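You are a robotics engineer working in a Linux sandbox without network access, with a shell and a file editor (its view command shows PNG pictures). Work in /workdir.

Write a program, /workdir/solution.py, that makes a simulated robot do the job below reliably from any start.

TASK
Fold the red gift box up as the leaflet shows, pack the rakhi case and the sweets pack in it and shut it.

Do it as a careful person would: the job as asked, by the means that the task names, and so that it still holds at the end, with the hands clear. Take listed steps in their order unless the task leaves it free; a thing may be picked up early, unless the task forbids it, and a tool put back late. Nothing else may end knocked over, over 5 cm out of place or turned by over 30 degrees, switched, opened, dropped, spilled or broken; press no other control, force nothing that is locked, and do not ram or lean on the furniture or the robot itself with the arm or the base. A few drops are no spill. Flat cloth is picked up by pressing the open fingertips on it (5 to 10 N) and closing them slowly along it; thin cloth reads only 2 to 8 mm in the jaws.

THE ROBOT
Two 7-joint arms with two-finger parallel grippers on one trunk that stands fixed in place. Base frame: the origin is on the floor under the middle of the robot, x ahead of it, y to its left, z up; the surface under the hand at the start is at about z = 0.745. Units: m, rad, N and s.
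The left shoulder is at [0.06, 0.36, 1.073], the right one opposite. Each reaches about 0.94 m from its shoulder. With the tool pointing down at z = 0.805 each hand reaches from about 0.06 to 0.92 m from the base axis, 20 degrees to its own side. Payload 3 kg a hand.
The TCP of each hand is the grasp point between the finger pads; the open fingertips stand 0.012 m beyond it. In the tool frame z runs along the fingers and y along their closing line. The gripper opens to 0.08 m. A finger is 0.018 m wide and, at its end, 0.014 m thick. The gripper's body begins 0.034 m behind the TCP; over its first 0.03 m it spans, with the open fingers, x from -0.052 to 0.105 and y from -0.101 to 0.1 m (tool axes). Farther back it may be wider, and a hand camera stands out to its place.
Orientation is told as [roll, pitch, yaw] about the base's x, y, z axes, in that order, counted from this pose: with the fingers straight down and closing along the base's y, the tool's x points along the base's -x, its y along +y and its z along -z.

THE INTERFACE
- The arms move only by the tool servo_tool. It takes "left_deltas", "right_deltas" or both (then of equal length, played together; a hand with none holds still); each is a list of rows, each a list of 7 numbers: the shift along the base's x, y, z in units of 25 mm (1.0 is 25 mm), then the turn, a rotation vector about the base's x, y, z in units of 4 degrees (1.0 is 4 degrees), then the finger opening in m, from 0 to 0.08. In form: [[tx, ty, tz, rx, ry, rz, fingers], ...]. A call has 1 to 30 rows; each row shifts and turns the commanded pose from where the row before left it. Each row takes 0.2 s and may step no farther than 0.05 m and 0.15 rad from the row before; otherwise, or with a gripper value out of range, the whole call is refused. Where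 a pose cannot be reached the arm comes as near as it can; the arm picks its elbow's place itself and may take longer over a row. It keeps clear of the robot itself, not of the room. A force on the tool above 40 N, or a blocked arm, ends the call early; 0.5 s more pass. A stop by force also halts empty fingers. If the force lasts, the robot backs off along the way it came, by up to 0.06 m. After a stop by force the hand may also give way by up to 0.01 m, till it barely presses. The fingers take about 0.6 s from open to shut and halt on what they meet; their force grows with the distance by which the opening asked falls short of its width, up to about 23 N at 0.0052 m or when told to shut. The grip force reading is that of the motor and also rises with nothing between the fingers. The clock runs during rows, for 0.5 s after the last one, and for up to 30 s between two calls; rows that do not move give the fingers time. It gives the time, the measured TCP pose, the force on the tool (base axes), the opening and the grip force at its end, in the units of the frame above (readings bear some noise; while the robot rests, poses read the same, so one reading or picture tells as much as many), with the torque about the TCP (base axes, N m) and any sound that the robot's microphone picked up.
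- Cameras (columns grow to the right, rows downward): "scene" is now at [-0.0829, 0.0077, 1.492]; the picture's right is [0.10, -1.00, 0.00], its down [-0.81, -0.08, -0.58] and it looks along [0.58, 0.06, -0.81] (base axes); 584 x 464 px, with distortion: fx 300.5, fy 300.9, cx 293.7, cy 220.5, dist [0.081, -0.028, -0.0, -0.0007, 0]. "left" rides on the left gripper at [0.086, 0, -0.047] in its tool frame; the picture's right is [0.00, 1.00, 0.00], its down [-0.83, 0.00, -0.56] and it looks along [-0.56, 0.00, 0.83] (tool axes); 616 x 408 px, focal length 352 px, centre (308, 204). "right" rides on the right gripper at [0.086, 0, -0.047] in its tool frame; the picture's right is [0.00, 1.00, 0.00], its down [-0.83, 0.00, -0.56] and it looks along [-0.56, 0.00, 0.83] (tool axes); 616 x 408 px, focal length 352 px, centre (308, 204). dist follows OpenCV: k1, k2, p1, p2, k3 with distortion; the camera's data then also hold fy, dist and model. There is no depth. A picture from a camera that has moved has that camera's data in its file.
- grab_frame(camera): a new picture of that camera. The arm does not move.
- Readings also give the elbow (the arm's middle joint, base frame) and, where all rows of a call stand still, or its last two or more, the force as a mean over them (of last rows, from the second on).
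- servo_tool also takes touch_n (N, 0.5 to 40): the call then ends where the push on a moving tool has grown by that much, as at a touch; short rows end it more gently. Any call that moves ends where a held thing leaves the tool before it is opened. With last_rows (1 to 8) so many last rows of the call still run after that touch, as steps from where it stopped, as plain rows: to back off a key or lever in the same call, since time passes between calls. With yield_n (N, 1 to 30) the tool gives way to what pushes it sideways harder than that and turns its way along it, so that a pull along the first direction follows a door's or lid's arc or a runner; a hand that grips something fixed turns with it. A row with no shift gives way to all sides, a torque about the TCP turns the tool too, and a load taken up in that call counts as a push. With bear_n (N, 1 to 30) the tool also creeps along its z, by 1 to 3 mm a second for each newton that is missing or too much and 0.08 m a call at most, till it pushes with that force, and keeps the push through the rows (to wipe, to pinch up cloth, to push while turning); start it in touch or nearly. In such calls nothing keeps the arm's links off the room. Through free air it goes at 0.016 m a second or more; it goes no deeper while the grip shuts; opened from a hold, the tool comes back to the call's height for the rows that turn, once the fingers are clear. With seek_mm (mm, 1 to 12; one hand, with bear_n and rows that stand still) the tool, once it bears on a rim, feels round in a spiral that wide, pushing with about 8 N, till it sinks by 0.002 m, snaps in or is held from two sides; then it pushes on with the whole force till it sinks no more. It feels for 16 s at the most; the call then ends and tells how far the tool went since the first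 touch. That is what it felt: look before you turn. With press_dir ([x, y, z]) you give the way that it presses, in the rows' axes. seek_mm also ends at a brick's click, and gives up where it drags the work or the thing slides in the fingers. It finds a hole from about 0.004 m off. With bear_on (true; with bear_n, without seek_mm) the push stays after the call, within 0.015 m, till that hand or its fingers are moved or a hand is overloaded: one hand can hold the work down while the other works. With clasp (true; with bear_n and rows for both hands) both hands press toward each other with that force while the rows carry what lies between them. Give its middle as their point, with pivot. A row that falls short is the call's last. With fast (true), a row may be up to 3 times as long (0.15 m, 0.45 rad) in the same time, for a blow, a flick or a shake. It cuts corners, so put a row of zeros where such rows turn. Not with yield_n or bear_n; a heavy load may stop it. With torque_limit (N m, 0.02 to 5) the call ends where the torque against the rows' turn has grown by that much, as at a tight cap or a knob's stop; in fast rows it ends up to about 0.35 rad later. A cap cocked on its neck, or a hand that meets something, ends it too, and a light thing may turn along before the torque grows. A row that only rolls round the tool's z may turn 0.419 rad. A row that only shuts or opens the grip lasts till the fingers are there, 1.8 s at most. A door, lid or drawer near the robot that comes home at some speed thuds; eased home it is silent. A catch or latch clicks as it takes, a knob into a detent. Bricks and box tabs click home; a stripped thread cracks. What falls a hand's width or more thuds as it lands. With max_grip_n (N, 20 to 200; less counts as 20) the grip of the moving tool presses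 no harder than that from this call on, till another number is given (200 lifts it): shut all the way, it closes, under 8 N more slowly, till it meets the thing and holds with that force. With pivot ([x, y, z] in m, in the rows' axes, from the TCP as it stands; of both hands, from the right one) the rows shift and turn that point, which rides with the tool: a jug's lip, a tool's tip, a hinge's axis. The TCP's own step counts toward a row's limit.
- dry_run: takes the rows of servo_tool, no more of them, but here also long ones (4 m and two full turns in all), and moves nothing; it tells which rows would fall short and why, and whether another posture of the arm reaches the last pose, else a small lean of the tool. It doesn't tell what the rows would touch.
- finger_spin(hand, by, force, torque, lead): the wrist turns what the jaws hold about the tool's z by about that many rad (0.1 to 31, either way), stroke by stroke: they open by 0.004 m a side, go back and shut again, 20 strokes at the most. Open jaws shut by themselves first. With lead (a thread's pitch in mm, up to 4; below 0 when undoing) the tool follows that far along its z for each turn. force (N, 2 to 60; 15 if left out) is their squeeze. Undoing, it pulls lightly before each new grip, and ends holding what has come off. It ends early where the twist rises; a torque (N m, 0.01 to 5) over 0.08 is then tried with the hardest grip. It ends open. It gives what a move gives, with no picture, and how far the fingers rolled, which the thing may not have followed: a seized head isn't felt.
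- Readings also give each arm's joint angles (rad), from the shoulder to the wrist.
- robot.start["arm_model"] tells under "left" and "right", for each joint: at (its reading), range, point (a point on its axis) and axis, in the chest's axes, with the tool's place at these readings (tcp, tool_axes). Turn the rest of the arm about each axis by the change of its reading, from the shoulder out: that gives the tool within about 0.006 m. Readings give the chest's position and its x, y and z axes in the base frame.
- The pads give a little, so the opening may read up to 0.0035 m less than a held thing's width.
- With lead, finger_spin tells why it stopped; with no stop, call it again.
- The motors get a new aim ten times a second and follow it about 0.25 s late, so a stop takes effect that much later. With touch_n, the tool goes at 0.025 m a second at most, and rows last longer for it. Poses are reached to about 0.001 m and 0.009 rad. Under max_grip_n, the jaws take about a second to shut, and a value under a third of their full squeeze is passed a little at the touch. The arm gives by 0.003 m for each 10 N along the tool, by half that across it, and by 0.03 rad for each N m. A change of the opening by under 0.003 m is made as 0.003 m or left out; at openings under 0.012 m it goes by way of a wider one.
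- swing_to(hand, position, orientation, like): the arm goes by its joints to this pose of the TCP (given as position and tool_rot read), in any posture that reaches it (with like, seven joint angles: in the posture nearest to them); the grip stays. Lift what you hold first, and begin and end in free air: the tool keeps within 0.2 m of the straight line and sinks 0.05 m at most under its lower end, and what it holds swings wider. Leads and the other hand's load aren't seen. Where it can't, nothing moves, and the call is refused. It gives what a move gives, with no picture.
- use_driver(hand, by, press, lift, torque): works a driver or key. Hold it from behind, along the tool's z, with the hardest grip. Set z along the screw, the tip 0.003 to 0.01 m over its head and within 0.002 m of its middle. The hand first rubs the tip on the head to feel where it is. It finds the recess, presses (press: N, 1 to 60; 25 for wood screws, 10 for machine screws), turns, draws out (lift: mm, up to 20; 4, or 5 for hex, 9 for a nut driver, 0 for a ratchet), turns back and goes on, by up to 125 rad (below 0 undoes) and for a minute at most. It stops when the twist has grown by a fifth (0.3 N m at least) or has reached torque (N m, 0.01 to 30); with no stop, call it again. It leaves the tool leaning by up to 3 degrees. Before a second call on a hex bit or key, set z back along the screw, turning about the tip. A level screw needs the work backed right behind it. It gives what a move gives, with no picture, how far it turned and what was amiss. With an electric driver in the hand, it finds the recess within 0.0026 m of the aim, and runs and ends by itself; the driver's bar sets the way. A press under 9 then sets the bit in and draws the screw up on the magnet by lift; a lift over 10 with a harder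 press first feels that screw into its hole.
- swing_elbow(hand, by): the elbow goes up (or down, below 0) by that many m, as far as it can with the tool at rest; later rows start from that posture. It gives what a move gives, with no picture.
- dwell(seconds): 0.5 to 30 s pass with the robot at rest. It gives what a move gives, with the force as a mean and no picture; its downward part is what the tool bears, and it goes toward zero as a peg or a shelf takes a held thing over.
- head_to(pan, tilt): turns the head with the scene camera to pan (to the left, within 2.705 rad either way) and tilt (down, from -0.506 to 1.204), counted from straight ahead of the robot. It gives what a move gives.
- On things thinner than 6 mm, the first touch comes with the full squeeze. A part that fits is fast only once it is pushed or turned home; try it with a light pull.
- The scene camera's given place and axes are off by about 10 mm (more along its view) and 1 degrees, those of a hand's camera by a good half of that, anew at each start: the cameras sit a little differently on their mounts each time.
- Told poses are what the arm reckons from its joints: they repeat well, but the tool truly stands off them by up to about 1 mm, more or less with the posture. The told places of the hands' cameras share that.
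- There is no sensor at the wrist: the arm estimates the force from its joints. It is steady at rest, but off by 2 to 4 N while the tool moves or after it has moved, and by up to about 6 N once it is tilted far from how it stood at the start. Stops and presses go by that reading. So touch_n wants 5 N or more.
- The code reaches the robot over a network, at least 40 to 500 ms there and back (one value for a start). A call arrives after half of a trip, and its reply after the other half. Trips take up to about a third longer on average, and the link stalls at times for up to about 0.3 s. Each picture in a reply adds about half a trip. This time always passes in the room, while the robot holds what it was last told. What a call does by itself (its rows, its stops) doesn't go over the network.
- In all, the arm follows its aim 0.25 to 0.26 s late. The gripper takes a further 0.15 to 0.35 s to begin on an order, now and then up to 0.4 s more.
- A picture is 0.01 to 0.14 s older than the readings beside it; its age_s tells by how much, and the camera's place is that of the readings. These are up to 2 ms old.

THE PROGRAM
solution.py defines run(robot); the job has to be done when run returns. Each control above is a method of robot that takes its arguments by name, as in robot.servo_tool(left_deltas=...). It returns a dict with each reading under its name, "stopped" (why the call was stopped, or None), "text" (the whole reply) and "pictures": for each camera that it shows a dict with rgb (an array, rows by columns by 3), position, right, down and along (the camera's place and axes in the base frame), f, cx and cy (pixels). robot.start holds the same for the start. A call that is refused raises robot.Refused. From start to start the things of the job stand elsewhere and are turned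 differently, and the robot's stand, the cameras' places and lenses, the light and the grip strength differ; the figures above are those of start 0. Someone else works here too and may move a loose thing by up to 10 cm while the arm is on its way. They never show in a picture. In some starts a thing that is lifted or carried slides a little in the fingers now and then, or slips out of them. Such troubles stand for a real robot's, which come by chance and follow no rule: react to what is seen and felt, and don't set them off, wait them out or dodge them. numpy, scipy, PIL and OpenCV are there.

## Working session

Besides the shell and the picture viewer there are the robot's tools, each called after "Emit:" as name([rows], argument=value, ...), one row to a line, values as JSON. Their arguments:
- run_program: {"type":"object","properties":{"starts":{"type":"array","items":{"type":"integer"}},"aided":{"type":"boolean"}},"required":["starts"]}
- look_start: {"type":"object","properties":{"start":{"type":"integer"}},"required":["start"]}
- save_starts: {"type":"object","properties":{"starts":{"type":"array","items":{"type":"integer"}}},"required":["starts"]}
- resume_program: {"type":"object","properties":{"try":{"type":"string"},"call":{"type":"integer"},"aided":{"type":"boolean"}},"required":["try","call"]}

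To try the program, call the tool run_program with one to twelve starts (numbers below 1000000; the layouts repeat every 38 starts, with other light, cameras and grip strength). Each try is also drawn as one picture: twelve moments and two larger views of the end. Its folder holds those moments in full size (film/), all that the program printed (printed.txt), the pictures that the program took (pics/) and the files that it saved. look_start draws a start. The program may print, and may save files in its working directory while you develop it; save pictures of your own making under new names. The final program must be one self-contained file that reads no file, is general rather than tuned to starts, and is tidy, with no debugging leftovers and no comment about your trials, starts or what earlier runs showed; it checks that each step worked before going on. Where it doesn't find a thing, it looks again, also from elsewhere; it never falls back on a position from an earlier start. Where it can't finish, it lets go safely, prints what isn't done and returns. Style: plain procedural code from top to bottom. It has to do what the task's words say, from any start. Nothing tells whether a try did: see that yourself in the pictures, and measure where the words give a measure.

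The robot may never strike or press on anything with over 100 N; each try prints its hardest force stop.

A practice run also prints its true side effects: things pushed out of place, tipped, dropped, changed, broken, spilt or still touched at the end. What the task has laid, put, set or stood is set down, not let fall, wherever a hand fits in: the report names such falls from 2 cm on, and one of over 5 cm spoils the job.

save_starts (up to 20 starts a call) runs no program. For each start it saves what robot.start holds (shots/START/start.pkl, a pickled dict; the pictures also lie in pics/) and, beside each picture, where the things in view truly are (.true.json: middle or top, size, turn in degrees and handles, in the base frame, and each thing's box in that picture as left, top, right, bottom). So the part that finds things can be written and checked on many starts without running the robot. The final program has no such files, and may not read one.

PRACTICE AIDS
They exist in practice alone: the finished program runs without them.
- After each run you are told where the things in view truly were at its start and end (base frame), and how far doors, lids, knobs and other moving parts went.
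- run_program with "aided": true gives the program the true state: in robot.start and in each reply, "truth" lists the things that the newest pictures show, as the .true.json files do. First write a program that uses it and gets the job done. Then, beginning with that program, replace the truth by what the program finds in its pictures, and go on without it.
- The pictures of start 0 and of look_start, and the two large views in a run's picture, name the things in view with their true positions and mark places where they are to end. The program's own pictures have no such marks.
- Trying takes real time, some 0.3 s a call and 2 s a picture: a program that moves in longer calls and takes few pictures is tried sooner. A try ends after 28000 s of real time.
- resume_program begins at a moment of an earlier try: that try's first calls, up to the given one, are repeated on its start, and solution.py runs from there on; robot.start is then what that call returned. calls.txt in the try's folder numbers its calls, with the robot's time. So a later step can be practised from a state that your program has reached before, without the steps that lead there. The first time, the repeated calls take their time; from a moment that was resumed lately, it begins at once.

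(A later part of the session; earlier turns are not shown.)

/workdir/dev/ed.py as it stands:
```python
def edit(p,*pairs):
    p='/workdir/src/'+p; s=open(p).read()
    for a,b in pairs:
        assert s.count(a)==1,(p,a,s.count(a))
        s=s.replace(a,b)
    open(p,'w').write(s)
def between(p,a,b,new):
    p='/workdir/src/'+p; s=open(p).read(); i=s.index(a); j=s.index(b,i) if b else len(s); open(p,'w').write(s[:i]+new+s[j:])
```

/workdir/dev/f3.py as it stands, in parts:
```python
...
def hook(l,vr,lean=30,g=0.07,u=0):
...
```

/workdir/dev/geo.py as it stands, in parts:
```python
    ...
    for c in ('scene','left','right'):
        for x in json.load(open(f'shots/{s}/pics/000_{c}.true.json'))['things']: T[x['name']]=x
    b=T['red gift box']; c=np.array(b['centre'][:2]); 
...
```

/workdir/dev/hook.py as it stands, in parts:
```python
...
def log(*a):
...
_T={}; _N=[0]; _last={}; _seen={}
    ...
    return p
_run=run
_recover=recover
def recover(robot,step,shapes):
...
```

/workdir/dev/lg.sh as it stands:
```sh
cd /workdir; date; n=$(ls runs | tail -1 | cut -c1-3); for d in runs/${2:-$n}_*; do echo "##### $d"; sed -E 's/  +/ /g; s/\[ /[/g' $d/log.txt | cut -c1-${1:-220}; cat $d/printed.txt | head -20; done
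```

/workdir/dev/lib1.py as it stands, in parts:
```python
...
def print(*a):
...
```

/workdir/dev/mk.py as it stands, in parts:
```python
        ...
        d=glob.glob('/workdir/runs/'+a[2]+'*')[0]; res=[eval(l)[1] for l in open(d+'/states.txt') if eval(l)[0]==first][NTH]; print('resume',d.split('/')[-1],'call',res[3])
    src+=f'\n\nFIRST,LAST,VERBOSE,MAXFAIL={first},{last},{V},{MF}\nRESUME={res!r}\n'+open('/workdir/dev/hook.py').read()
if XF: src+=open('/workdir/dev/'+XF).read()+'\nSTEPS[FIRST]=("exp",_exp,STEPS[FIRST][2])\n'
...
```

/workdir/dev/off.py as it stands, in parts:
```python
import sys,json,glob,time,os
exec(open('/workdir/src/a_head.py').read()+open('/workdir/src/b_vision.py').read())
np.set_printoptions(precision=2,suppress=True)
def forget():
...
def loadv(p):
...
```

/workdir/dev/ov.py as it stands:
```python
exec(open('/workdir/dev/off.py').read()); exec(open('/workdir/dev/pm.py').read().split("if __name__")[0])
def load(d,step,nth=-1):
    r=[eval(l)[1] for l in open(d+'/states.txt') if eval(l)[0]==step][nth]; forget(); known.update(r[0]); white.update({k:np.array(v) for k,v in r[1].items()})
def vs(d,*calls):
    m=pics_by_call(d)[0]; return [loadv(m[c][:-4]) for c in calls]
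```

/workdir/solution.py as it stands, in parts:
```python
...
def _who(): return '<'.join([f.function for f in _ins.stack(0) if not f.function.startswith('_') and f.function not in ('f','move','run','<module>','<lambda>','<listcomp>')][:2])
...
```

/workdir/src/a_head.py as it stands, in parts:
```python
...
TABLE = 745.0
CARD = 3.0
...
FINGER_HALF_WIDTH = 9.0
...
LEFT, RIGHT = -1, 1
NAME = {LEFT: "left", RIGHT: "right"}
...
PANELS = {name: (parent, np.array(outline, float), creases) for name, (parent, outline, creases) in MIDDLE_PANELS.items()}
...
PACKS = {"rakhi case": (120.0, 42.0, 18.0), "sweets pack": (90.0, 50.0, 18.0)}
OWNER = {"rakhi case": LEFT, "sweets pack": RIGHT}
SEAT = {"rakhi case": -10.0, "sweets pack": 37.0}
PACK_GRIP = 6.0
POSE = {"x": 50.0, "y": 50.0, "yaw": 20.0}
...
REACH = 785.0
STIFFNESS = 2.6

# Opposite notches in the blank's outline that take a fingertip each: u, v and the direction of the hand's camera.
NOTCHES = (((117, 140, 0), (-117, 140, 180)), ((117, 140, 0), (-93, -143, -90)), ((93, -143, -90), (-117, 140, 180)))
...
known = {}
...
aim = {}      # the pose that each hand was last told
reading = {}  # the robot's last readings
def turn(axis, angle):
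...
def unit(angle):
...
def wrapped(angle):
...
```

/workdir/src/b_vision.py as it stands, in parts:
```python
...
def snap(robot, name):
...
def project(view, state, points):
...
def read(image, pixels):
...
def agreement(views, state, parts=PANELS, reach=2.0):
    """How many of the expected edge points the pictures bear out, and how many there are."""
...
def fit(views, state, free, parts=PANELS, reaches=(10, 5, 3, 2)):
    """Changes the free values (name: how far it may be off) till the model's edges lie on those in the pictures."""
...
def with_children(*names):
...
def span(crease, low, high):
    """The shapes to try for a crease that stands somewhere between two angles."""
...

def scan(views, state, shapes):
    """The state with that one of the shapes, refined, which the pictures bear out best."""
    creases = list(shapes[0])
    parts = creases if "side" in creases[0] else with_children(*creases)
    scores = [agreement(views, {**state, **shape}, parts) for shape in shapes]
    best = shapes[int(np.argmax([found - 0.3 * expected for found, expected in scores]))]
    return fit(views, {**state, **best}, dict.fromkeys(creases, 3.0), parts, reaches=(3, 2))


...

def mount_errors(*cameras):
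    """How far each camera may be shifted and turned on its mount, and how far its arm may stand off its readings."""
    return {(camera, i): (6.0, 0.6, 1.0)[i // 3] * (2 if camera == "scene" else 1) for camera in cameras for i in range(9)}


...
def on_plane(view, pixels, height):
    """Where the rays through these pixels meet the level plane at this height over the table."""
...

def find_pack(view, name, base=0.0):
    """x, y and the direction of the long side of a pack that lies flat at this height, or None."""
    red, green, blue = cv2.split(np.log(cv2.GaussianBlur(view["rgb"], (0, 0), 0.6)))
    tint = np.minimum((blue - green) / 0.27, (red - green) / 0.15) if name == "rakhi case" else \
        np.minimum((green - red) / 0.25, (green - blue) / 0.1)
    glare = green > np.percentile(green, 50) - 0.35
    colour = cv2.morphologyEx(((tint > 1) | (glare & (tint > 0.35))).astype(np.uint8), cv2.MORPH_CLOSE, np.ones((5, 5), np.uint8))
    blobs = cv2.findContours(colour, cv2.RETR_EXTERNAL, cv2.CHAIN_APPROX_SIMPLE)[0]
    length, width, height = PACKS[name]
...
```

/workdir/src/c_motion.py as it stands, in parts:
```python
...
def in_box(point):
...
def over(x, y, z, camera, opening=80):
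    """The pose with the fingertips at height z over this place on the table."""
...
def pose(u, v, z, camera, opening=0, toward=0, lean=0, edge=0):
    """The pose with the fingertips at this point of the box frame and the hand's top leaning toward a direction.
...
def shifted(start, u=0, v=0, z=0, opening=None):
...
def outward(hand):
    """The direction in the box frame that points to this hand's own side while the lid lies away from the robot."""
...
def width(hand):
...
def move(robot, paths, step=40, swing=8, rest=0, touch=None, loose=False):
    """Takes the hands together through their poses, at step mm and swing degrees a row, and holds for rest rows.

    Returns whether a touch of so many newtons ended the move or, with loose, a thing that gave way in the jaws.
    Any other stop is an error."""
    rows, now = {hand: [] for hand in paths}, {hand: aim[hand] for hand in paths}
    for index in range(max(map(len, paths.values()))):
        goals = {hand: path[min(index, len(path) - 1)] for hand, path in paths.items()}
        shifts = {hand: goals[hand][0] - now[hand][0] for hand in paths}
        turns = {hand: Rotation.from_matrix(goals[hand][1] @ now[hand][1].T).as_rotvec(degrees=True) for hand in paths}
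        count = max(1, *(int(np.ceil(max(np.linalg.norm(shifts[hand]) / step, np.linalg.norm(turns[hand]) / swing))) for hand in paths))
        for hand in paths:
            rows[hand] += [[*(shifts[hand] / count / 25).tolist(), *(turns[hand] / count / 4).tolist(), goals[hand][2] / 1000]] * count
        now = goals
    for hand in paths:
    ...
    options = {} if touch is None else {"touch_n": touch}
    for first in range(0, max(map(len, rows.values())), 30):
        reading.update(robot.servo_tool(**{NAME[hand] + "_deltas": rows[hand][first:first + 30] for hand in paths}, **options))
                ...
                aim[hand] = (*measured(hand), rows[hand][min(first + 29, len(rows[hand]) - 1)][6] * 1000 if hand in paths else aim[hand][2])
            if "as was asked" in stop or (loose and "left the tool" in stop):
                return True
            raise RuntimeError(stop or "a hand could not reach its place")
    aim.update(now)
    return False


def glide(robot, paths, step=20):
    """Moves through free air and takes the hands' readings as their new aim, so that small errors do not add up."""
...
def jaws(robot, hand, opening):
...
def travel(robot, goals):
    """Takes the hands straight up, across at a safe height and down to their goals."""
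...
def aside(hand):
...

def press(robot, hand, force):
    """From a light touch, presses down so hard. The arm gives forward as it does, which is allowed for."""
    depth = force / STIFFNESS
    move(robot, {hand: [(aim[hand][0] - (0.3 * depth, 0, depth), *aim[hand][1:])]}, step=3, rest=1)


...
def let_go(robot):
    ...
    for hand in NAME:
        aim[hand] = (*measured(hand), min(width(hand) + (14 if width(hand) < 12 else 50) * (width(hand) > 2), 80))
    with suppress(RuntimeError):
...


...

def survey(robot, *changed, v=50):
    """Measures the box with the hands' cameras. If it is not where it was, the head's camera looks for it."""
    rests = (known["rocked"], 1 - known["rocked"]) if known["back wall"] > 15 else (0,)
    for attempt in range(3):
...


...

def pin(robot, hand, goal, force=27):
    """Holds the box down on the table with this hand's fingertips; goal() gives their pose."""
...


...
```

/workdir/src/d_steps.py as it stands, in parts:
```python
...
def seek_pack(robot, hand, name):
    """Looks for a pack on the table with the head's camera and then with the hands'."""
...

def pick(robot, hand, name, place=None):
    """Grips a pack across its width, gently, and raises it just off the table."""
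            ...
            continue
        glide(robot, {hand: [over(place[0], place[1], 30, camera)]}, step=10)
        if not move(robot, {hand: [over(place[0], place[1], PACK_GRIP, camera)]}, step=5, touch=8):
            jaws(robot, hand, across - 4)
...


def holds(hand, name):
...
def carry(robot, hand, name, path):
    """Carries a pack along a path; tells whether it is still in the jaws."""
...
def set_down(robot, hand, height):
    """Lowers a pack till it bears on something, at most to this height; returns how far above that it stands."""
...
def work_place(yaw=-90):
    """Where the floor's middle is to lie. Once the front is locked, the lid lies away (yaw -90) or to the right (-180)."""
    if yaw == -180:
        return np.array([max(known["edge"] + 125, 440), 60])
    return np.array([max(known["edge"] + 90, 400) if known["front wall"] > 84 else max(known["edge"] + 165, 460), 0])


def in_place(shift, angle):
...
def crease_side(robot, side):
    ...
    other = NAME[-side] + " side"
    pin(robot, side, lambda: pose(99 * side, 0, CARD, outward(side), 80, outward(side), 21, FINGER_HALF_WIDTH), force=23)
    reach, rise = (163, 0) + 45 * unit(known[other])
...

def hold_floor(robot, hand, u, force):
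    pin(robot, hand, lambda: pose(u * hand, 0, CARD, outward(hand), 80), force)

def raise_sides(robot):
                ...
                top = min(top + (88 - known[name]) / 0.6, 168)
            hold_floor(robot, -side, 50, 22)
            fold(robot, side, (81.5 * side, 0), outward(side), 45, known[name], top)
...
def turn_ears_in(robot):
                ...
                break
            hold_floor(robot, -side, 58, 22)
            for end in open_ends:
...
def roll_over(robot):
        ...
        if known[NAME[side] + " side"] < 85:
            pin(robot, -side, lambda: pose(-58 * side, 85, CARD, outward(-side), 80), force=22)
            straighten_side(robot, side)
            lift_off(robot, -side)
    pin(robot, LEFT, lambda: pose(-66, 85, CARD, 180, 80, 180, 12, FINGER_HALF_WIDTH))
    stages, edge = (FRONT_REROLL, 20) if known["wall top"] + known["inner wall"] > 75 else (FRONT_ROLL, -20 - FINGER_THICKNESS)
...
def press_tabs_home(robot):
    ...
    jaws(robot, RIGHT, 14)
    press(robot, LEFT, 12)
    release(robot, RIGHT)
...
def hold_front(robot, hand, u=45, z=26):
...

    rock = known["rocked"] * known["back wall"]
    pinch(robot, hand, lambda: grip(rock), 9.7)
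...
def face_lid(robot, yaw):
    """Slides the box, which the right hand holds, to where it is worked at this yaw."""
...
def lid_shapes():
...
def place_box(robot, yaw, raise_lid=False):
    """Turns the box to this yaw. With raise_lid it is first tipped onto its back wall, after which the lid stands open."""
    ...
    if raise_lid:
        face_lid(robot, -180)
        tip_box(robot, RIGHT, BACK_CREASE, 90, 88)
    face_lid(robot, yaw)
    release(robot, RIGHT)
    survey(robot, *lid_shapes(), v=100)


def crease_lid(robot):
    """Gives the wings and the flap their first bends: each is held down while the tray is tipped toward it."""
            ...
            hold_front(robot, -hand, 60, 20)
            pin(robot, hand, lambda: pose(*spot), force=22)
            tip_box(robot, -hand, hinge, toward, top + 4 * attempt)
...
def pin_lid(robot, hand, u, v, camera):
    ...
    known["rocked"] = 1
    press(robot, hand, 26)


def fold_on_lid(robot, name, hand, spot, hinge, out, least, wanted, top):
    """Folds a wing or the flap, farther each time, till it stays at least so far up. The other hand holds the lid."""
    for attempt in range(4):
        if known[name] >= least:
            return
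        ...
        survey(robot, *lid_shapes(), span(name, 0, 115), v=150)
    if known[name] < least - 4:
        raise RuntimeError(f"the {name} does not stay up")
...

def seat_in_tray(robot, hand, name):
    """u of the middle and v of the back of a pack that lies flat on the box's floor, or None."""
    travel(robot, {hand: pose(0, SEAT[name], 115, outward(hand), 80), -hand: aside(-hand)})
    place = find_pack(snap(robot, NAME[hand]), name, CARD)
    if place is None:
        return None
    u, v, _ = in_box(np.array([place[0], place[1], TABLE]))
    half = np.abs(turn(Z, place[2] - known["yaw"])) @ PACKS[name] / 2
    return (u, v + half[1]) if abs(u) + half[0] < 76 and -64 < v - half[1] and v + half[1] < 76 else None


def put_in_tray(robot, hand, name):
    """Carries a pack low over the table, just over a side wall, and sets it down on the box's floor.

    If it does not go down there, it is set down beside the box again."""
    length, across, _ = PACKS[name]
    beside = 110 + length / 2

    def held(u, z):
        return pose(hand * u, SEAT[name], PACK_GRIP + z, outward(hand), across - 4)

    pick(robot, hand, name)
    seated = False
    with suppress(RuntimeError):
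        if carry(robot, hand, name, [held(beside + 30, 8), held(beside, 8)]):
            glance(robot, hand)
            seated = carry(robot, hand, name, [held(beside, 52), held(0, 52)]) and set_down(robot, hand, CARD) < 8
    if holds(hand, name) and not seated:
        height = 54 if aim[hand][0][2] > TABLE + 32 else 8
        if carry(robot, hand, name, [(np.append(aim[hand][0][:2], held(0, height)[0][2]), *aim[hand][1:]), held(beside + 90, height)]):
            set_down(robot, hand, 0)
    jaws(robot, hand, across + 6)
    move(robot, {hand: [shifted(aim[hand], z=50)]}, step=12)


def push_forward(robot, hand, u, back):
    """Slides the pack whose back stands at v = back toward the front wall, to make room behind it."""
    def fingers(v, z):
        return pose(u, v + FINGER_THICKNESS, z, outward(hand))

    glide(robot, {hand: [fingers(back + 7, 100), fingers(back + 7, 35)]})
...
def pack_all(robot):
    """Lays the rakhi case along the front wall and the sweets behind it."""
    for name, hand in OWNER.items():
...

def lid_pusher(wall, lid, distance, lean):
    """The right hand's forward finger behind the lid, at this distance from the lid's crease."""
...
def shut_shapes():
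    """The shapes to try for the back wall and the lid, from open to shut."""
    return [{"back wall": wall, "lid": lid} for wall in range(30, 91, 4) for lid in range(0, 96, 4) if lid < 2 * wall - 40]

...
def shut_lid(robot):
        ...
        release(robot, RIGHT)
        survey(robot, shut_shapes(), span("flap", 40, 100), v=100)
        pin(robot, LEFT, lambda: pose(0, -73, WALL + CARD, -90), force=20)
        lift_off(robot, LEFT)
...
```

View /tmp/m.png

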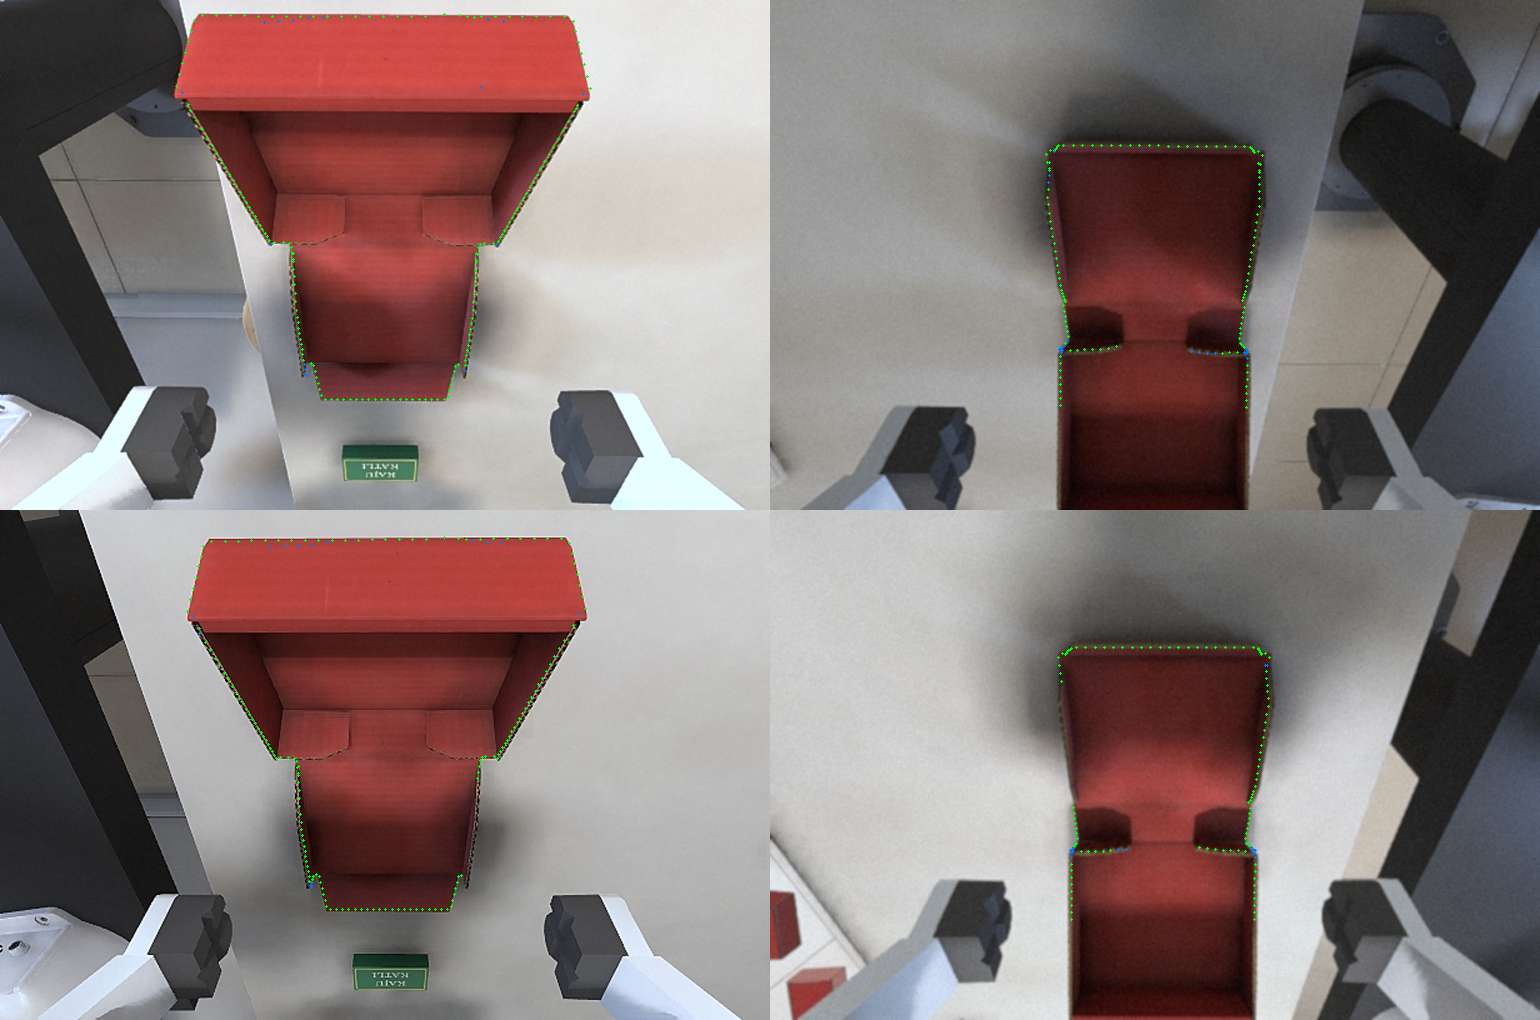

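```bash
cd /workdir && python3 - <<'E'
exec(open('dev/ed.py').read())
# vision
between('b_vision.py','def scan(','def mount_errors','''def scan(views, state, shapes, unsure):
    """The state with that one of the shapes, refined, which the pictures bear out best, leaving unsure parts aside."""
    creases = list(shapes[0])
    parts = creases if "side" in creases[0] else [name for name in with_children(*creases) if name in creases or name not in unsure]
    shapes = [{}] + shapes
    scores = [agreement(views, {**state, **shape}, parts) for shape in shapes]
    best = shapes[int(np.argmax([found - 0.3 * expected for found, expected in scores]))]
    return fit(views, {**state, **best}, dict.fromkeys(creases, 3.0), parts, reaches=(3, 2))


def locate(views, state, changed):
    """Fits the box's pose and angles; changed lists the shapes to try for each part that has been worked.

    Returns the share of the expected edges that are seen, and the new state."""
    if state["rocked"]:
        changed = [shapes for shapes in changed if not {"back wall", "lid"} & set(shapes[0])]
    creases = [crease for shapes in changed for crease in shapes[0]]
    free = {**POSE, "back wall": 3.0} if state["rocked"] else POSE
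    state = fit(views, state, free, [name for name in PANELS if name not in with_children(*creases)], reaches=(14, 7, 3))
    for shapes in changed:
        state = scan(views, state, shapes, [name for name in creases if name.endswith(("wing", "flap"))])
    bent = {name: 1.5 for name in PANELS if state[name] != 0}
    state = fit(views, state, {**POSE, **bent}, reaches=(3, 2))
    found, expected = agreement(views, state)
    return found / max(expected, 90), state


''')
between('b_vision.py','def find_pack(',None,'''def pack_outlines(view, name):
    """The outlines of the largest patches that have this pack's colour."""
    red, green, blue = cv2.split(np.log(cv2.GaussianBlur(view["rgb"], (0, 0), 0.6)))
    tint = np.minimum((blue - green) / 0.27, (red - green) / 0.15) if name == "rakhi case" else \\
        np.minimum((green - red) / 0.25, (green - blue) / 0.1)
    glare = green > np.percentile(green, 50) - 0.35
    colour = cv2.morphologyEx(((tint > 1) | (glare & (tint > 0.35))).astype(np.uint8), cv2.MORPH_CLOSE, np.ones((5, 5), np.uint8))
    blobs = sorted(cv2.findContours(colour, cv2.RETR_EXTERNAL, cv2.CHAIN_APPROX_SIMPLE)[0], key=cv2.contourArea, reverse=True)
    rim = 0.5 * np.array([(1, 0), (-1, 0), (0, 1), (0, -1)])
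    return [cv2.convexHull((blob.reshape(-1, 1, 2) + rim).reshape(-1, 2).astype(np.float32))
            for blob in blobs[:3] if cv2.contourArea(blob) >= 40]


def pack_misfit(view, name, seen, x, y, direction, height, slope=0):
    """How badly a pack with its middle at this place and height covers the outline seen, from 0 to 1."""
    corners = np.array(list(product((-0.5, 0.5), repeat=3))) * PACKS[name]
    pixels = project(view, known, corners @ (turn(Z, direction) @ turn(Y, slope)).T + (x, y, TABLE + height))
    hull = cv2.convexHull(pixels.astype(np.float32))
    common = cv2.intersectConvexConvex(hull, seen)[0]
    return 1 - common / (cv2.contourArea(hull) + cv2.contourArea(seen) - common)


def least(cost, guesses):
    """Goes downhill from the best of the guesses."""
    guess = np.array(min(guesses, key=cost), float)
    return minimize(cost, guess, method="Nelder-Mead",
                    options={"initial_simplex": guess + 4 * np.eye(len(guess) + 1)[:, 1:], "xatol": 0.05})


def patch_middle(view, seen, height):
    return cv2.minAreaRect(on_plane(view, seen[:, 0], height)[:, :2].astype(np.float32))[0]


def find_pack(view, name, base=0.0):
    """x, y and the direction of the long side of a pack that lies flat at this height, or None."""
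    height = base + PACKS[name][2] / 2
    for seen in pack_outlines(view, name):
        middle = patch_middle(view, seen, height)
        best = least(lambda place: pack_misfit(view, name, seen, *place, height), [(*middle, angle) for angle in range(0, 180, 6)])
        if best.fun < (0.45 if view["name"] == "scene" else 0.2):
            return best.x
    return None


def find_leaning_pack(views, name):
    """x, y, direction, height of the middle and slope of a pack that several views show, or None."""
    outlines = [pack_outlines(view, name) for view in views]
    if not all(outlines):
        return None

    def misfit(place):
        return np.mean([pack_misfit(view, name, seen[0], *place) for view, seen in zip(views, outlines)])

    best = least(misfit, [(*patch_middle(views[0], outlines[0][0], height), angle, height, slope)
                          for height in (12, 25, 38, 50) for angle in range(0, 180, 10) for slope in (-40, -20, 0, 20, 40)])
    best = least(misfit, [best.x])
    return best.x if best.fun < 0.3 else None


''')
# motion
edit('c_motion.py',
('''    rows, now = {hand: [] for hand in paths}, {hand: aim[hand] for hand in paths}
''','''    rows, now = {hand: [] for hand in paths}, {hand: aim[hand] for hand in paths}
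'''),
('''            if "as was asked" in stop or (loose and "left the tool" in stop):
                return True
''','''            if "as was asked" in stop or (loose and "left the tool" in stop):
                return True
            if "left the tool" in stop and not any(NAME[hand] + " hand" in stop or len(paths[hand]) > 1 for hand in paths):
                return move(robot, paths, step, swing, rest, touch)
'''),
('''    """From a light touch, presses down so hard. The arm gives forward as it does, which is allowed for."""
    depth = force / STIFFNESS
    move(robot, {hand: [(aim[hand][0] - (0.3 * depth, 0, depth), *aim[hand][1:])]}, step=3, rest=1)
''','''    """From a light touch, presses down till the hand bears this force. The arm gives forward, which is allowed for."""
    for share in (0.7, 1):
        depth = share * (force - max(reading[NAME[hand] + "_force"][2], 0)) / STIFFNESS
        move(robot, {hand: [(aim[hand][0] - (0.3 * depth, 0, depth), *aim[hand][1:])]}, step=3, rest=2)
'''),
('min(width(hand) + (14 if width(hand) < 12 else 50) * (width(hand) > 2), 80))','80 * (width(hand) > 2))'),
('def survey(robot, *changed, v=50):','def survey(robot, *changed, v=None):'),
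('''    rests = (known["rocked"]''','''    v = (100 if known["front wall"] > 84 else 50) if v is None else v
    rests = (known["rocked"]'''),
('def pin(robot, hand, goal, force=27):','def pin(robot, hand, goal):'),
('''    press(robot, hand, force)
''','''    press(robot, hand, PIN_FORCE)
'''))
edit('a_head.py',('STIFFNESS = 2.6\n','STIFFNESS = 2.6\nPIN_FORCE = 22.0\n'))
edit('d_steps.py',
(', FINGER_HALF_WIDTH), force=23)',', FINGER_HALF_WIDTH))'),
('''def hold_floor(robot, hand, u, force):
    pin(robot, hand, lambda: pose(u * hand, 0, CARD, outward(hand), 80), force)''','''def hold_floor(robot, hand, u):
    pin(robot, hand, lambda: pose(u * hand, 0, CARD, outward(hand), 80))'''),
('hold_floor(robot, -side, 50, 22)','hold_floor(robot, -side, 50)'),('hold_floor(robot, -side, 58, 22)','hold_floor(robot, -side, 58)'),
('outward(-side), 80), force=22)','outward(-side), 80))'),('pose(*spot), force=22)','pose(*spot))'),('-90), force=20)','-90))'),
('press(robot, hand, 26)','press(robot, hand, PIN_FORCE)'),
('press(robot, LEFT, 12)','press(robot, LEFT, PIN_FORCE)'),
('max(known["edge"] + 165, 460)','max(known["edge"] + 165, 485)'),
('''Once the front is locked, the lid lies away (yaw -90) or to the right (-180)."""
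    if yaw == -180:''','''Once the front is locked, the lid lies away (yaw -90) or more to the right."""
    if yaw != -90:'''),
('''        face_lid(robot, -180)
        tip_box''','''        face_lid(robot, -135)
        tip_box'''),
('survey(robot, *lid_shapes(), v=100)\n\n\ndef crease_lid','survey(robot, *lid_shapes())\n\n\ndef crease_lid'),
('span("flap", 40, 100), v=100)','span("flap", 40, 100))'),
('def fold_on_lid(robot, name, hand, spot, hinge, out, least, wanted, top):','def fold_on_lid(robot, name, hand, spot, hinge, out, enough, wanted, top):'),
('if known[name] >= least:','if known[name] >= enough:'),('if known[name] < least - 4:','if known[name] < enough - 4:'),
('''        glide(robot, {hand: [over(place[0], place[1], 30, camera)]}, step=10)
        if not move''','''        glide(robot, {hand: [over(place[0], place[1], 55, camera)]}, step=10)
        if not move'''),
('''def pick(robot, hand, name, place=None):''','''def pick(robot, hand, name, place):'''),
('if lid < 2 * wall - 40]','if lid <= max(2 * wall - 40, 0)]'),('for wall in range(30, 91, 4)','for wall in range(22, 91, 4)'),
)
between('d_steps.py','def seat_in_tray','def lid_pusher','''def seat_in_tray(robot, hand, name):
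    """u of the middle and v of the back of a pack that lies flat on the box's floor, or None."""
    travel(robot, {hand: pose(0, SEAT[name], 115, outward(hand), 80), -hand: aside(-hand)})
    place = find_pack(snap(robot, NAME[hand]), name, CARD)
    if place is None:
        return None
    u, v, _ = in_box(np.array([place[0], place[1], TABLE]))
    half = np.abs(turn(Z, place[2] - known["yaw"])) @ PACKS[name] / 2
    return (u, v + half[1]) if abs(u) + half[0] < 84 and abs(v) + half[1] < 80 else None


def holding(hand, name, u, z):
    """The pose that holds a pack in line with its seat, this far out on the hand's side and this high."""
    return pose(hand * u, SEAT[name], PACK_GRIP + z, outward(hand), PACKS[name][1] - 4)


def leave_pack(robot, hand, name):
    jaws(robot, hand, PACKS[name][1] + 6)
    move(robot, {hand: [shifted(aim[hand], z=50)]}, step=12)


def lay_flat(robot, hand, name, u, v):
    """If the pack near this place leans on a wall, takes it off and lays it down on its side of that wall."""
    views = []
    for camera in (-90, outward(hand)):
        travel(robot, {hand: pose(u, v, 150, camera, 80)})
        views.append(snap(robot, NAME[hand]))
    found = find_leaning_pack(views, name)
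    if found is None or found[3] < 18:
        return False
    x, y, direction, height, slope = found
    own = known["yaw"] + outward(hand)
    grip = over(x, y, height - 3, own + wrapped(2 * (direction - own)) / 2, PACKS[name][1] + 16)
    lower_end = in_box(np.append((x, y) + 40 * np.sign(slope) * unit(direction), TABLE))
    inside = abs(lower_end[0]) < 80
    glide(robot, {hand: [shifted(grip, z=60)]})
    if not move(robot, {hand: [grip]}, step=5, touch=8):
        jaws(robot, hand, PACKS[name][1] - 4)
        if carry(robot, hand, name, [shifted(grip, z=6), holding(hand, name, 0 if inside else 200, height - 3)]):
            set_down(robot, hand, CARD * inside)
    leave_pack(robot, hand, name)
    return True


def put_in_tray(robot, name):
    """Carries a pack low over the table, just over a side wall, and sets it down on the box's floor.

    If it does not go down there, it is set down beside the box again."""
    place = seek_pack(robot, OWNER[name], name)
    u, v, _ = in_box(np.array([place[0], place[1], TABLE]))
    hand, beside = RIGHT if u > 0 else LEFT, 110 + PACKS[name][0] / 2
    if abs(u) < beside and (lay_flat(robot, hand, name, u, v) or max(abs(u), abs(v)) < 80):
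        return
    pick(robot, hand, name, place)
    path = [holding(hand, name, *point) for point in ((beside + 30, 8), (beside, 8), (beside, 52), (0, 52))]
    if carry(robot, hand, name, path) and set_down(robot, hand, CARD) > 8 and holds(hand, name):
        if carry(robot, hand, name, [holding(hand, name, 0, 54), holding(hand, name, beside + 90, 54)]):
            set_down(robot, hand, 0)
    leave_pack(robot, hand, name)


def push_forward(robot, hand, u, back):
    """Two fingers slide the pack whose back stands at v = back toward the front wall, to make room behind it."""
    def fingers(v, z):
        return pose(np.clip(u, -8, 8), v + FINGER_HALF_WIDTH, z, -90, 40)

    travel(robot, {hand: fingers(back + 7, 100)})
    glide(robot, {hand: [fingers(back + 7, 35)]})
    if not move(robot, {hand: [fingers(back + 7, 10)]}, step=5, touch=8):
        move(robot, {hand: [fingers(-12, 10), fingers(-6, 10)]}, step=4)
    move(robot, {hand: [shifted(aim[hand], z=50)]}, step=12)


def pack_all(robot):
    """Lays the rakhi case along the front wall and the sweets behind it."""
    for name, hand in OWNER.items():
        for attempt in range(8):
            seat = seat_in_tray(robot, hand, name)
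            if seat is None:
                put_in_tray(robot, name)
            elif name == "rakhi case" and seat[1] > -4:
                push_forward(robot, hand, *seat)
            else:
                break
            survey(robot, *lid_shapes())
            if not in_place(35, 10):
                place_box(robot, -90)
        else:
            raise RuntimeError(f"the {name} does not lie in the box")


''')
E
python3 dev/mk.py final; python3 - <<'E'
exec(open('/workdir/dev/ov.py').read())
for d,c,p in (('runs/077_start12',(516,517),(473,59)),('runs/077_start2',(472,473),(437,57))):
    load(d,9,0); V=vs(d,*c); st={**known,'x':p[0]+2,'y':p[1],'yaw':-180,'rocked':1}
    r,s=locate(V,st,[span("back wall", 0, 60), span("lid", -5, 15),span('flap',0,115)]); print(r,s['flap'],s['lid'])
d='runs/077_start11'; load(d,10,0); V=vs(d,542,543); t=time.time(); print(find_leaning_pack(V,'rakhi case'),time.time()-t, find_pack(vs(d,547)[0],'rakhi case'))
d='runs/077_start6'; load(d,10,0); V=vs(d,550,551); print(find_leaning_pack(V,'rakhi case'))
worst=0
for d in sorted(glob.glob('shots/*')):
    forget(); p=glob.glob(d+'/pics/*scene.png')[0][:-4]; v=loadv(p); T=json.load(open(p+'.true.json')); T=T['things'] if isinstance(T,dict) else T
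    for n in PACKS:
        f=find_pack(v,n); t=[x for x in T if x['name']==n]
        e=None if f is None or not t else np.linalg.norm(f[:2]-1000*np.array(t[0]['centre'][:2]))
        if e is None or e>35: print(d,n,f,e,bool(t))
E
```

```text
unused: {'run'}
0.8726929108304587 62.80498811558694 0.6304587919302038
0.8532255944717267 62.44511233064145 0.5515239962234223
[431.23  62.31  90.62  44.6  -34.28] 0.08144426345825195 [457.39  68.57  63.57]
[369.62  -0.58 103.29  19.84  -0.7 ]
shots/25 rakhi case [533.98 284.57 146.34] 36.03540164257562 True
shots/3 rakhi case [679.67 355.89 163.74] 38.6441008758954 True
shots/30 rakhi case [517.08 258.36   0.16] 35.76127905647784 True
```

```bash
cd /workdir && python3 - <<'E'
exec(open('dev/ed.py').read())
edit('d_steps.py',('if found is None or found[3] < 18:','if found is None or (found[3] < 26 and abs(found[4]) < 10):'))
s=open('dev/hook.py').read()
s=s.replace("_run=run\n","""_flp=find_leaning_pack
def find_leaning_pack(views,name):
    p=_flp(views,name); t=_T.get(name); log('  #%d leaning'%_N[0],p,t and (t['centre'],t['yaw'],t.get('tilt'))); return p
_run=run
""")
open('dev/hook.py','w').write(s)
E
python3 dev/mk.py 10 10 077_start11 -v lay_flat,carry,set_down,push_forward,pack,jaws
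```

```text
resume 077_start11 call 522
```

Emit:
resume_program(try="077_start11", call=543, aided=true)

```text
start 11: the program ran to its end; ended at 1347 s after 98 calls; force stops 0; side effects: none; picture: runs/078_start11/film.png
truly, at the start (base frame, m): red gift box middle [0.573, -0.068, 0.746], turned -94.0 degrees; rakhi case middle [0.587, 0.156, 0.754], turned 154.0 degrees; red gift box inside top [0.574, -0.068, 0.748], turned -94.0 degrees; sweets pack middle [0.607, -0.267, 0.754], turned -69.0 degrees; red gift box right front ear middle [0.463, -0.164, 0.746], turned to -0.0 degrees (shut 90.0, open 0.0); red gift box right side middle [0.564, -0.172, 0.746], turned to 0.0 degrees (shut 90.0, open 0.0); red gift box left side middle [0.581, 0.036, 0.746], turned to 0.0 degrees (shut 90.0, open 0.0); red gift box left back ear middle [0.679, 0.028, 0.746], turned to 0.0 degrees (shut 90.0, open 0.0); orange t-shirt middle [0.771, 0.405, 0.777], its own corners (two of the hem, then the upper outer ends) [[0.692, 0.4, 0.746], [0.764, 0.408, 0.746], [0.82, 0.306, 0.746], [0.716, 0.482, 0.746]], the middle of its top edge [0.855, 0.382, 0.75], 20% lying open; red gift box right back ear middle [0.663, -0.179, 0.746], turned to 0.0 degrees (shut 90.0, open 0.0); red gift box left front ear middle [0.479, 0.043, 0.746], turned to -0.0 degrees (shut 90.0, open 0.0); red gift box left lid wing middle [0.776, 0.01, 0.746], turned to 0.0 degrees (shut 90.0, open 0.0); red gift box front wall middle [0.474, -0.06, 0.746], turned to -0.0 degrees (shut 90.0, open 0.0); red gift box wall top middle [0.448, -0.058, 0.746], turned to -0.0 degrees (shut 90.0, open 0.0); red gift box inner wall middle [0.422, -0.056, 0.746], turned to 0.0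 degrees (shut 90.0, open 0.0); red gift box back wall middle [0.672, -0.076, 0.746], turned to -0.0 degrees (shut 90.0, open 0.0)
truly, at the end (base frame, m): red gift box middle [0.44, 0.001, 0.746], turned -90.0 degrees; rakhi case middle [0.409, 0.002, 0.757], turned 90.0 degrees; red gift box inside top [0.442, 0.001, 0.748], turned -90.0 degrees; sweets pack middle [0.479, 0.0, 0.757], turned -89.0 degrees; red gift box left back ear middle [0.514, 0.058, 0.769], turned to 87.1 degrees (shut 90.0, open 0.0); red gift box right back ear middle [0.516, -0.055, 0.769], turned to 84.2 degrees (shut 90.0, open 0.0); red gift box back wall middle [0.536, 0.002, 0.758], turned to 31.8 degrees (shut 90.0, open 0.0); red gift box left side middle [0.44, 0.083, 0.769], turned to 89.9 degrees (shut 90.0, open 0.0); red gift box right side middle [0.441, -0.081, 0.769], turned to 89.6 degrees (shut 90.0, open 0.0); red gift box wall top middle [0.367, 0.001, 0.792], turned to 89.8 degrees (shut 90.0, open 0.0); red gift box inner wall middle [0.371, 0.001, 0.769], turned to 89.3 degrees (shut 90.0, open 0.0); red gift box lid middle [0.617, 0.002, 0.806], turned to -1.5 degrees (shut 90.0, open 0.0); red gift box front wall middle [0.363, 0.001, 0.769], turned to 89.4 degrees (shut 90.0, open 0.0); red gift box right lid wing middle [0.611, -0.073, 0.823], turned to 95.5 degrees (shut 90.0, open 0.0); red gift box left lid wing middle [0.61, 0.079, 0.823], turned to 91.7 degrees (shut 90.0, open 0.0); red gift box lid flap middle [0.681, 0.003, 0.86], turned to 53.0 degrees (shut 90.0, open 0.0)
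truly, parts that move: red gift box right front ear turns from 90 (shut) to 0 (open) degrees: -0 at the start, -42.5 to 151.3 on the way, 89.6 at the end; red gift box right side turns from 90 (shut) to 0 (open) degrees: 0 at the start, 0 to 150.1 on the way, 89.6 at the end; red gift box left side turns from 90 (shut) to 0 (open) degrees: 0 at the start, 0 to 149 on the way, 89.9 at the end; red gift box left back ear turns from 90 (shut) to 0 (open) degrees: 0 at the start, -38.2 to 155.7 on the way, 87.1 at the end; red gift box right back ear turns from 90 (shut) to 0 (open) degrees: 0 at the start, -42.5 to 157.3 on the way, 84.2 at the end; red gift box left front ear turns from 90 (shut) to 0 (open) degrees: -0 at the start, -38.3 to 150.9 on the way, 89.6 at the end; red gift box left lid wing turns from 90 (shut) to 0 (open) degrees: 0 at the start, 0 to 159.9 on the way, 91.7 at the end; red gift box front wall turns from 90 (shut) to 0 (open) degrees: -0 at the start, -0 to 90.6 on the way, 89.4 at the end
```

```bash
cd /workdir && bash dev/lg.sh 170; python3 dev/mk.py 7 7 077_start9 -v swing,travel; cat >> solution.py <<'E'
_mv2=move
def move(robot,paths,**k):
    if _who().startswith('swing') and len(paths[RIGHT])>12:
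        p=paths[RIGHT]
        for i in range(0,len(p),6):
            _mv2(robot,{RIGHT:p[i:i+6]},**{**k,'rest':k.get('rest',0)*(i+6>=len(p))}); log('    q',np.array(reading['right_joint angles']),1000*np.array(reading['right_elbow']),np.array(reading['right_force']))
        return False
    return _mv2(robot,paths,**k)
E
```

```text
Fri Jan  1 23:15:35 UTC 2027
##### runs/078_start11
== step 10 pack_all t=1152 call=522 LS=90 LFE=90 LBE=87 RBE=84 FW=89 WT=91 IW=88 BW=31 LW=92 RW=96 FL=53
 #524 pack left rakhi case None 
 #526 pack scene rakhi case [469.9 375.9 0.3] [-0.1 1.9]
 #528 pack left rakhi case [470.4 374.1 0.1] [0.4 0.1]
 #530 pack left rakhi case [470.2 373.9 -0.1] [0.2 -0.1]
 #533 jaws l[-374.2 29.8 5.2] F[1.3 -1.5 0. ] w41.1 RS=90 RFE=90
 #536 carry l[1.6 -10.8 57. ] F[0.4 0.9 -0.1] w41.1 
 STOP #537 set_down<put_in_tray stopped in row 3 (left hand): the force on the tool changed by as much as was as [0.13, 0.49, 0.58, 2.3, -0.58, 0.5, -0.39] [0.31, -0.29, 
 #537 set_down l[1.1 -10.5 52.2] F[1.5 0.2 0.4] w41.1 
 #538 carry l[-259.9 -10. 60.7] F[1.8 0.2 -1.5] w41.1 
 #539 set_down l[-260.2 -9.3 7.4] F[-1.1 0.5 2.8] w41.1 
 #540 jaws l[-260.1 -9.4 6.1] F[-0.5 0.1 -0.3] w48.2 
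#545 t=1200 survey ok=0.03 box(463,-2,-97) err(97.3,-28.1,48.4) BW=47/31 LID=15/-1 FL=63/53 0.7s
#545 t=1200 survey ok=0.03 box(455,-5,-91) err(101.9,-31.4,53.9) BW=36/31 LID=-0/-1 FL=63/53 0.2s
#545 t=1200 survey ok=0.09 box(388,5,-106) err(21.9,-20.8,38.8) BW=60/31 LID=13/-1 FL=63/53 0.7s
#545 t=1200 survey ok=0.02 box(454,-46,-95) err(100.5,-73.2,49.8) BW=34/31 LID=-0/-1 FL=63/53 0.2s
#552 t=1210 survey ok=0.81 box(367,26,-145) err(1.0,-0.1,0.2) BW=31/31 LID=-0/-1 FL=63/53 0.7s
 #558 jaws r[40.7 -73.4 26.4] F[0.9 0.9 0. ] w9.7 
 #560 jaws r[39.7 -73.6 26.4] F[1. -1. 0.9] w25.5 
#565 t=1237 survey ok=0.86 box(442,2,-90) err(1.8,0.6,0.4) BW=31/32 LID=-1/-2 FL=62/53 0.7s
 #567 pack left rakhi case None 
 #569 pack scene rakhi case [434.3 262.9 90.5] [2.3 2.9]
 #571 pack left rakhi case [432.6 259.6 90.3] [0.6 -0.4]
 #573 pack left rakhi case [432.5 259.7 90.5] [0.5 -0.3]
 #576 jaws l[-257.3 -7.2 6. ] F[1. -0.9 0.3] w41.1 
 #578 carry l[0.7 -9.5 57.6] F[0.5 0.5 -1.2] w41.1 
 #579 set_down l[0.4 -9.3 8.9] F[0.3 -1. -1. ] w41.1 
 #580 jaws l[0.4 -9.3 8.8] F[-0. -0.8 -0.9] w48.2 
#584 t=1273 survey ok=0.86 box(442,2,-90) err(1.7,0.5,0.4) BW=32/32 LID=-1/-2 FL=62/53 0.7s
 #586 pack left rakhi case [433. 3.9 90. ] [0. 1.9]
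 #588 push_forward l[-1.5 29.2 34.6] F[1.6 0.1 -1.9] w40.0 
 #589 push_forward l[-3.3 28.6 9.9] F[2. 0.1 -2.7] w40.0 
 #590 push_forward l[-3.6 2.7 10. ] F[0.7 -0.8 -1.3] w40.0 
 #591 push_forward l[-3.5 2.2 59.8] F[1.3 -0.3 -1.3] w40.0 
#594 t=1293 survey ok=0.85 box(442,2,-90) err(1.7,0.5,0.4) BW=32/32 LID=-1/-2 FL=62/53 0.7s
 #596 pack left rakhi case [409.7 4.6 90.7] [0.7 2.6]
 #599 pack right sweets pack None 
 #601 pack scene sweets pack [472.2 -373.9 0.2] [3.2 -0.9]
 #603 pack right sweets pack [470.9 -373.6 -0.4] [1.9 -0.6]
 #605 pack right sweets pack [470.7 -373.4 -0.2] [1.7 -0.4]
 #608 jaws r[375.5 26.9 5.3] F[1.2 -0.7 0.9] w49.5 
 #611 carry r[1. 37.4 57.5] F[2.5 -0.4 0. ] w49.5 
 #612 set_down r[0.7 37.5 8.4] F[1.1 0.4 3.1] w49.5 
 #613 jaws r[0.7 37.5 8.5] F[1.2 0.2 1.6] w56.3 
#618 t=1342 survey ok=0.85 box(442,2,-90) err(1.8,0.8,0.4) BW=32/32 LID=-2/-2 FL=62/53 0.8s
 #620 pack right sweets pack [479.5 3.6 90.5] [0.5 3.6]
== step 11 shut_lid t=1346 call=620 
END t=1346 box(442,2,-90) err(1.8,0.8,0.4) LS=90 RS=90 LFE=90 RFE=90 LBE=87 RBE=84 FW=89 WT=90 IW=89 BW=32 LID=-2 LW=92 RW=96 FL=53 edge 351.0
resume 077_start9 call 364
```

Emit:
resume_program(try="077_start9", call=364, aided=true)

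```text
start 9: the program ran to its end; ended at 734 s after 22 calls; force stops 0; side effects: none; picture: runs/079_start9/film.png
truly, at the start (base frame, m): red gift box middle [0.525, 0.044, 0.746], turned -101.0 degrees; rakhi case middle [0.553, 0.359, 0.754], turned -61.0 degrees; red gift box inside top [0.527, 0.044, 0.748], turned -101.0 degrees; sweets pack middle [0.531, -0.183, 0.754], turned 64.0 degrees; red gift box right back ear middle [0.603, -0.076, 0.746], turned to 0.0 degrees (shut 90.0, open 0.0); red gift box right lid wing middle [0.701, -0.085, 0.746], turned to 0.0 degrees (shut 90.0, open 0.0); red gift box lid middle [0.715, 0.008, 0.746], turned to 0.0 degrees (shut 90.0, open 0.0); red gift box back wall middle [0.623, 0.026, 0.746], turned to -0.0 degrees (shut 90.0, open 0.0); red gift box right side middle [0.506, -0.058, 0.746], turned to 0.0 degrees (shut 90.0, open 0.0); red gift box lid flap middle [0.803, -0.008, 0.746], turned to 0.0 degrees (shut 90.0, open 0.0); red gift box left lid wing middle [0.736, 0.1, 0.746], turned to 0.0 degrees (shut 90.0, open 0.0); red gift box left side middle [0.545, 0.147, 0.746], turned to 0.0 degrees (shut 90.0, open 0.0); red gift box left back ear middle [0.642, 0.128, 0.746], turned to 0.0 degrees (shut 90.0, open 0.0); red gift box right front ear middle [0.406, -0.039, 0.746], turned to -0.0 degrees (shut 90.0, open 0.0); red gift box left front ear middle [0.445, 0.166, 0.746], turned to -0.0 degrees (shut 90.0, open 0.0); red gift box front wall middle [0.428, 0.063, 0.746], turned to -0.0 degrees (shut 90.0, open 0.0)
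truly, at the end (base frame, m): red gift box middle [0.439, 0.0, 0.746], turned -90.0 degrees; rakhi case middle [0.469, 0.375, 0.754], turned 0.0 degrees; red gift box inside top [0.441, 0.0, 0.748], turned -90.0 degrees; sweets pack middle [0.468, -0.375, 0.754], turned 0.0 degrees; red gift box right lid wing middle [0.612, -0.092, 0.818], turned to 17.6 degrees (shut 90.0, open 0.0); red gift box left lid wing middle [0.612, 0.094, 0.818], turned to 17.6 degrees (shut 90.0, open 0.0); red gift box lid flap middle [0.685, 0.001, 0.864], turned to 12.5 degrees (shut 90.0, open 0.0); red gift box lid middle [0.613, 0.001, 0.812], turned to -0.7 degrees (shut 90.0, open 0.0); red gift box right back ear middle [0.514, -0.056, 0.769], turned to 87.0 degrees (shut 90.0, open 0.0); red gift box left back ear middle [0.514, 0.057, 0.769], turned to 87.1 degrees (shut 90.0, open 0.0); red gift box left side middle [0.439, 0.082, 0.769], turned to 90.2 degrees (shut 90.0, open 0.0); red gift box right side middle [0.44, -0.081, 0.769], turned to 89.4 degrees (shut 90.0, open 0.0); red gift box back wall middle [0.535, 0.001, 0.759], turned to 34.4 degrees (shut 90.0, open 0.0); red gift box wall top middle [0.366, 0.0, 0.792], turned to 84.5 degrees (shut 90.0, open 0.0); red gift box inner wall middle [0.37, 0.0, 0.77], turned to 94.6 degrees (shut 90.0, open 0.0); red gift box front wall middle [0.362, 0.0, 0.769], turned to 89.4 degrees (shut 90.0, open 0.0)
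truly, parts that move: red gift box right back ear turns from 90 (shut) to 0 (open) degrees: 0 at the start, -35.9 to 155.3 on the way, 87 at the end; red gift box right lid wing turns from 90 (shut) to 0 (open) degrees: 0 at the start, 0 to 37 on the way, 17.6 at the end; red gift box lid turns from 90 (shut) to 0 (open) degrees: 0 at the start, -0.7 to 8 on the way, -0.7 at the end; red gift box back wall turns from 90 (shut) to 0 (open) degrees: -0 at the start, -1.4 to 86 on the way, 34.4 at the end; red gift box right side turns from 90 (shut) to 0 (open) degrees: 0 at the start, 0 to 148.5 on the way, 89.4 at the end; red gift box lid flap turns from 90 (shut) to 0 (open) degrees: 0 at the start, 0 to 28.3 on the way, 12.5 at the end; red gift box left lid wing turns from 90 (shut) to 0 (open) degrees: 0 at the start, 0 to 37 on the way, 17.6 at the end; red gift box left side turns from 90 (shut) to 0 (open) degrees: 0 at the start, 0 to 149.9 on the way, 90.2 at the end
```

```bash
cd /workdir && bash dev/lg.sh 170
```

```text
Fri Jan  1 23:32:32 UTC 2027
##### runs/079_start9
== step 7 raise_back t=690 call=364 LS=90 RS=89 LFE=90 RFE=90 LBE=87 RBE=87 WT=85 LW=18 RW=18 FL=12
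 #365 elbow travel<approach r out=13 q=[0.5 0.1 0.3 2.6 -0.1 0.4 -0.7] l out=21 q=[0.4 -0.3 -0.2 2.4 -0.1 1. -1.4]
 #366 glance right [-0.4 1.3 -0.1] box(438,2,-89) err(0.2,0.6,-0.1)
 #372 swing r[40.1 -58.1 67.5] F[-0.1 -1.7 -0.1] w9.5 FW=90 IW=95 BW=12 LID=8
 q [0.4 0.5 0.4 2.2 0.4 0.5 -0.4] [241.1 -243.1 1318.9] [-1.1 1.3 -0.1]
 #373 swing r[40.2 -22.2 114.9] F[-0.2 -1.2 1.8] w9.6 BW=34
 q [0.1 0.5 0.5 2.1 0.7 0.9 -0.7] [266.9 -296. 1317.1] [-0.7 1. 1.8]
 #374 swing r[40.4 29.9 144.9] F[-0.5 -1.6 1.5] w9.6 BW=62 LID=3
 q [-0.1 0.7 0.6 1.9 0.8 1.3 -0.8] [312.2 -342. 1280.1] [-0.8 1.5 1.5]
 #375 swing r[40.4 79.7 152.3] F[-0.2 -2.2 3.4] w9.5 LBE=89 RBE=89 BW=86 LID=0
 q [-0.2 0.9 0.6 1.7 0.8 1.6 -0.9] [353. -376.1 1216.1] [-1.4 1.7 3.4]
 #376 swing r[40.7 -7.2 125.1] F[-0.2 -1.2 0.6] w9.5 LBE=87 RBE=87 BW=52
 #377 swing r[40.2 -48.5 83.8] F[-0.4 -0.2 -0.3] w9.5 BW=35
 q [0.3 0.5 0.5 2.2 0.5 0.6 -0.5] [250.1 -264. 1319.9] [0.1 0.4 -0.3]
 #378 swing r[40.8 -70.6 29.1] F[-1.6 -0.1 -0.7] w9.5 
 q [0.7 0.5 0.2 2.2 0.1 0.4 -0. ] [222.1 -197. 1305.1] [1.1 1.2 -0.7]
 #379 swing r[40.2 -71.3 20.3] F[-1.1 -0.1 1.6] w9.3 
 q [0.8 0.5 0.1 2.2 0.1 0.4 0.1] [216. -185. 1300.2] [0.7 0.8 1.6]
 #380 swing r[40.1 -72.2 9.4] F[-1.6 0.8 -0.6] w9.5 
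 #384 elbow travel<survey l out=-0 q=[0.5 0. -0.1 2.2 0. 0.9 -1.1] r out=1 q=[0.3 0. 0.1 2.2 -0. 0.9 -1.1]
#386 t=733 survey ok=0.89 box(440,-0,-90) err(1.0,-0.4,0.3) BW=35/34 LID=-1/-1 0.8s
== step 8 fold_wings t=733 call=386 
END t=733 box(440,-0,-90) err(1.0,-0.4,0.3) LS=90 RS=89 LFE=90 RFE=90 LBE=87 RBE=87 FW=89 WT=84 IW=95 BW=34 LID=-1 LW=18 RW=18 FL=12 edge 349.0
```

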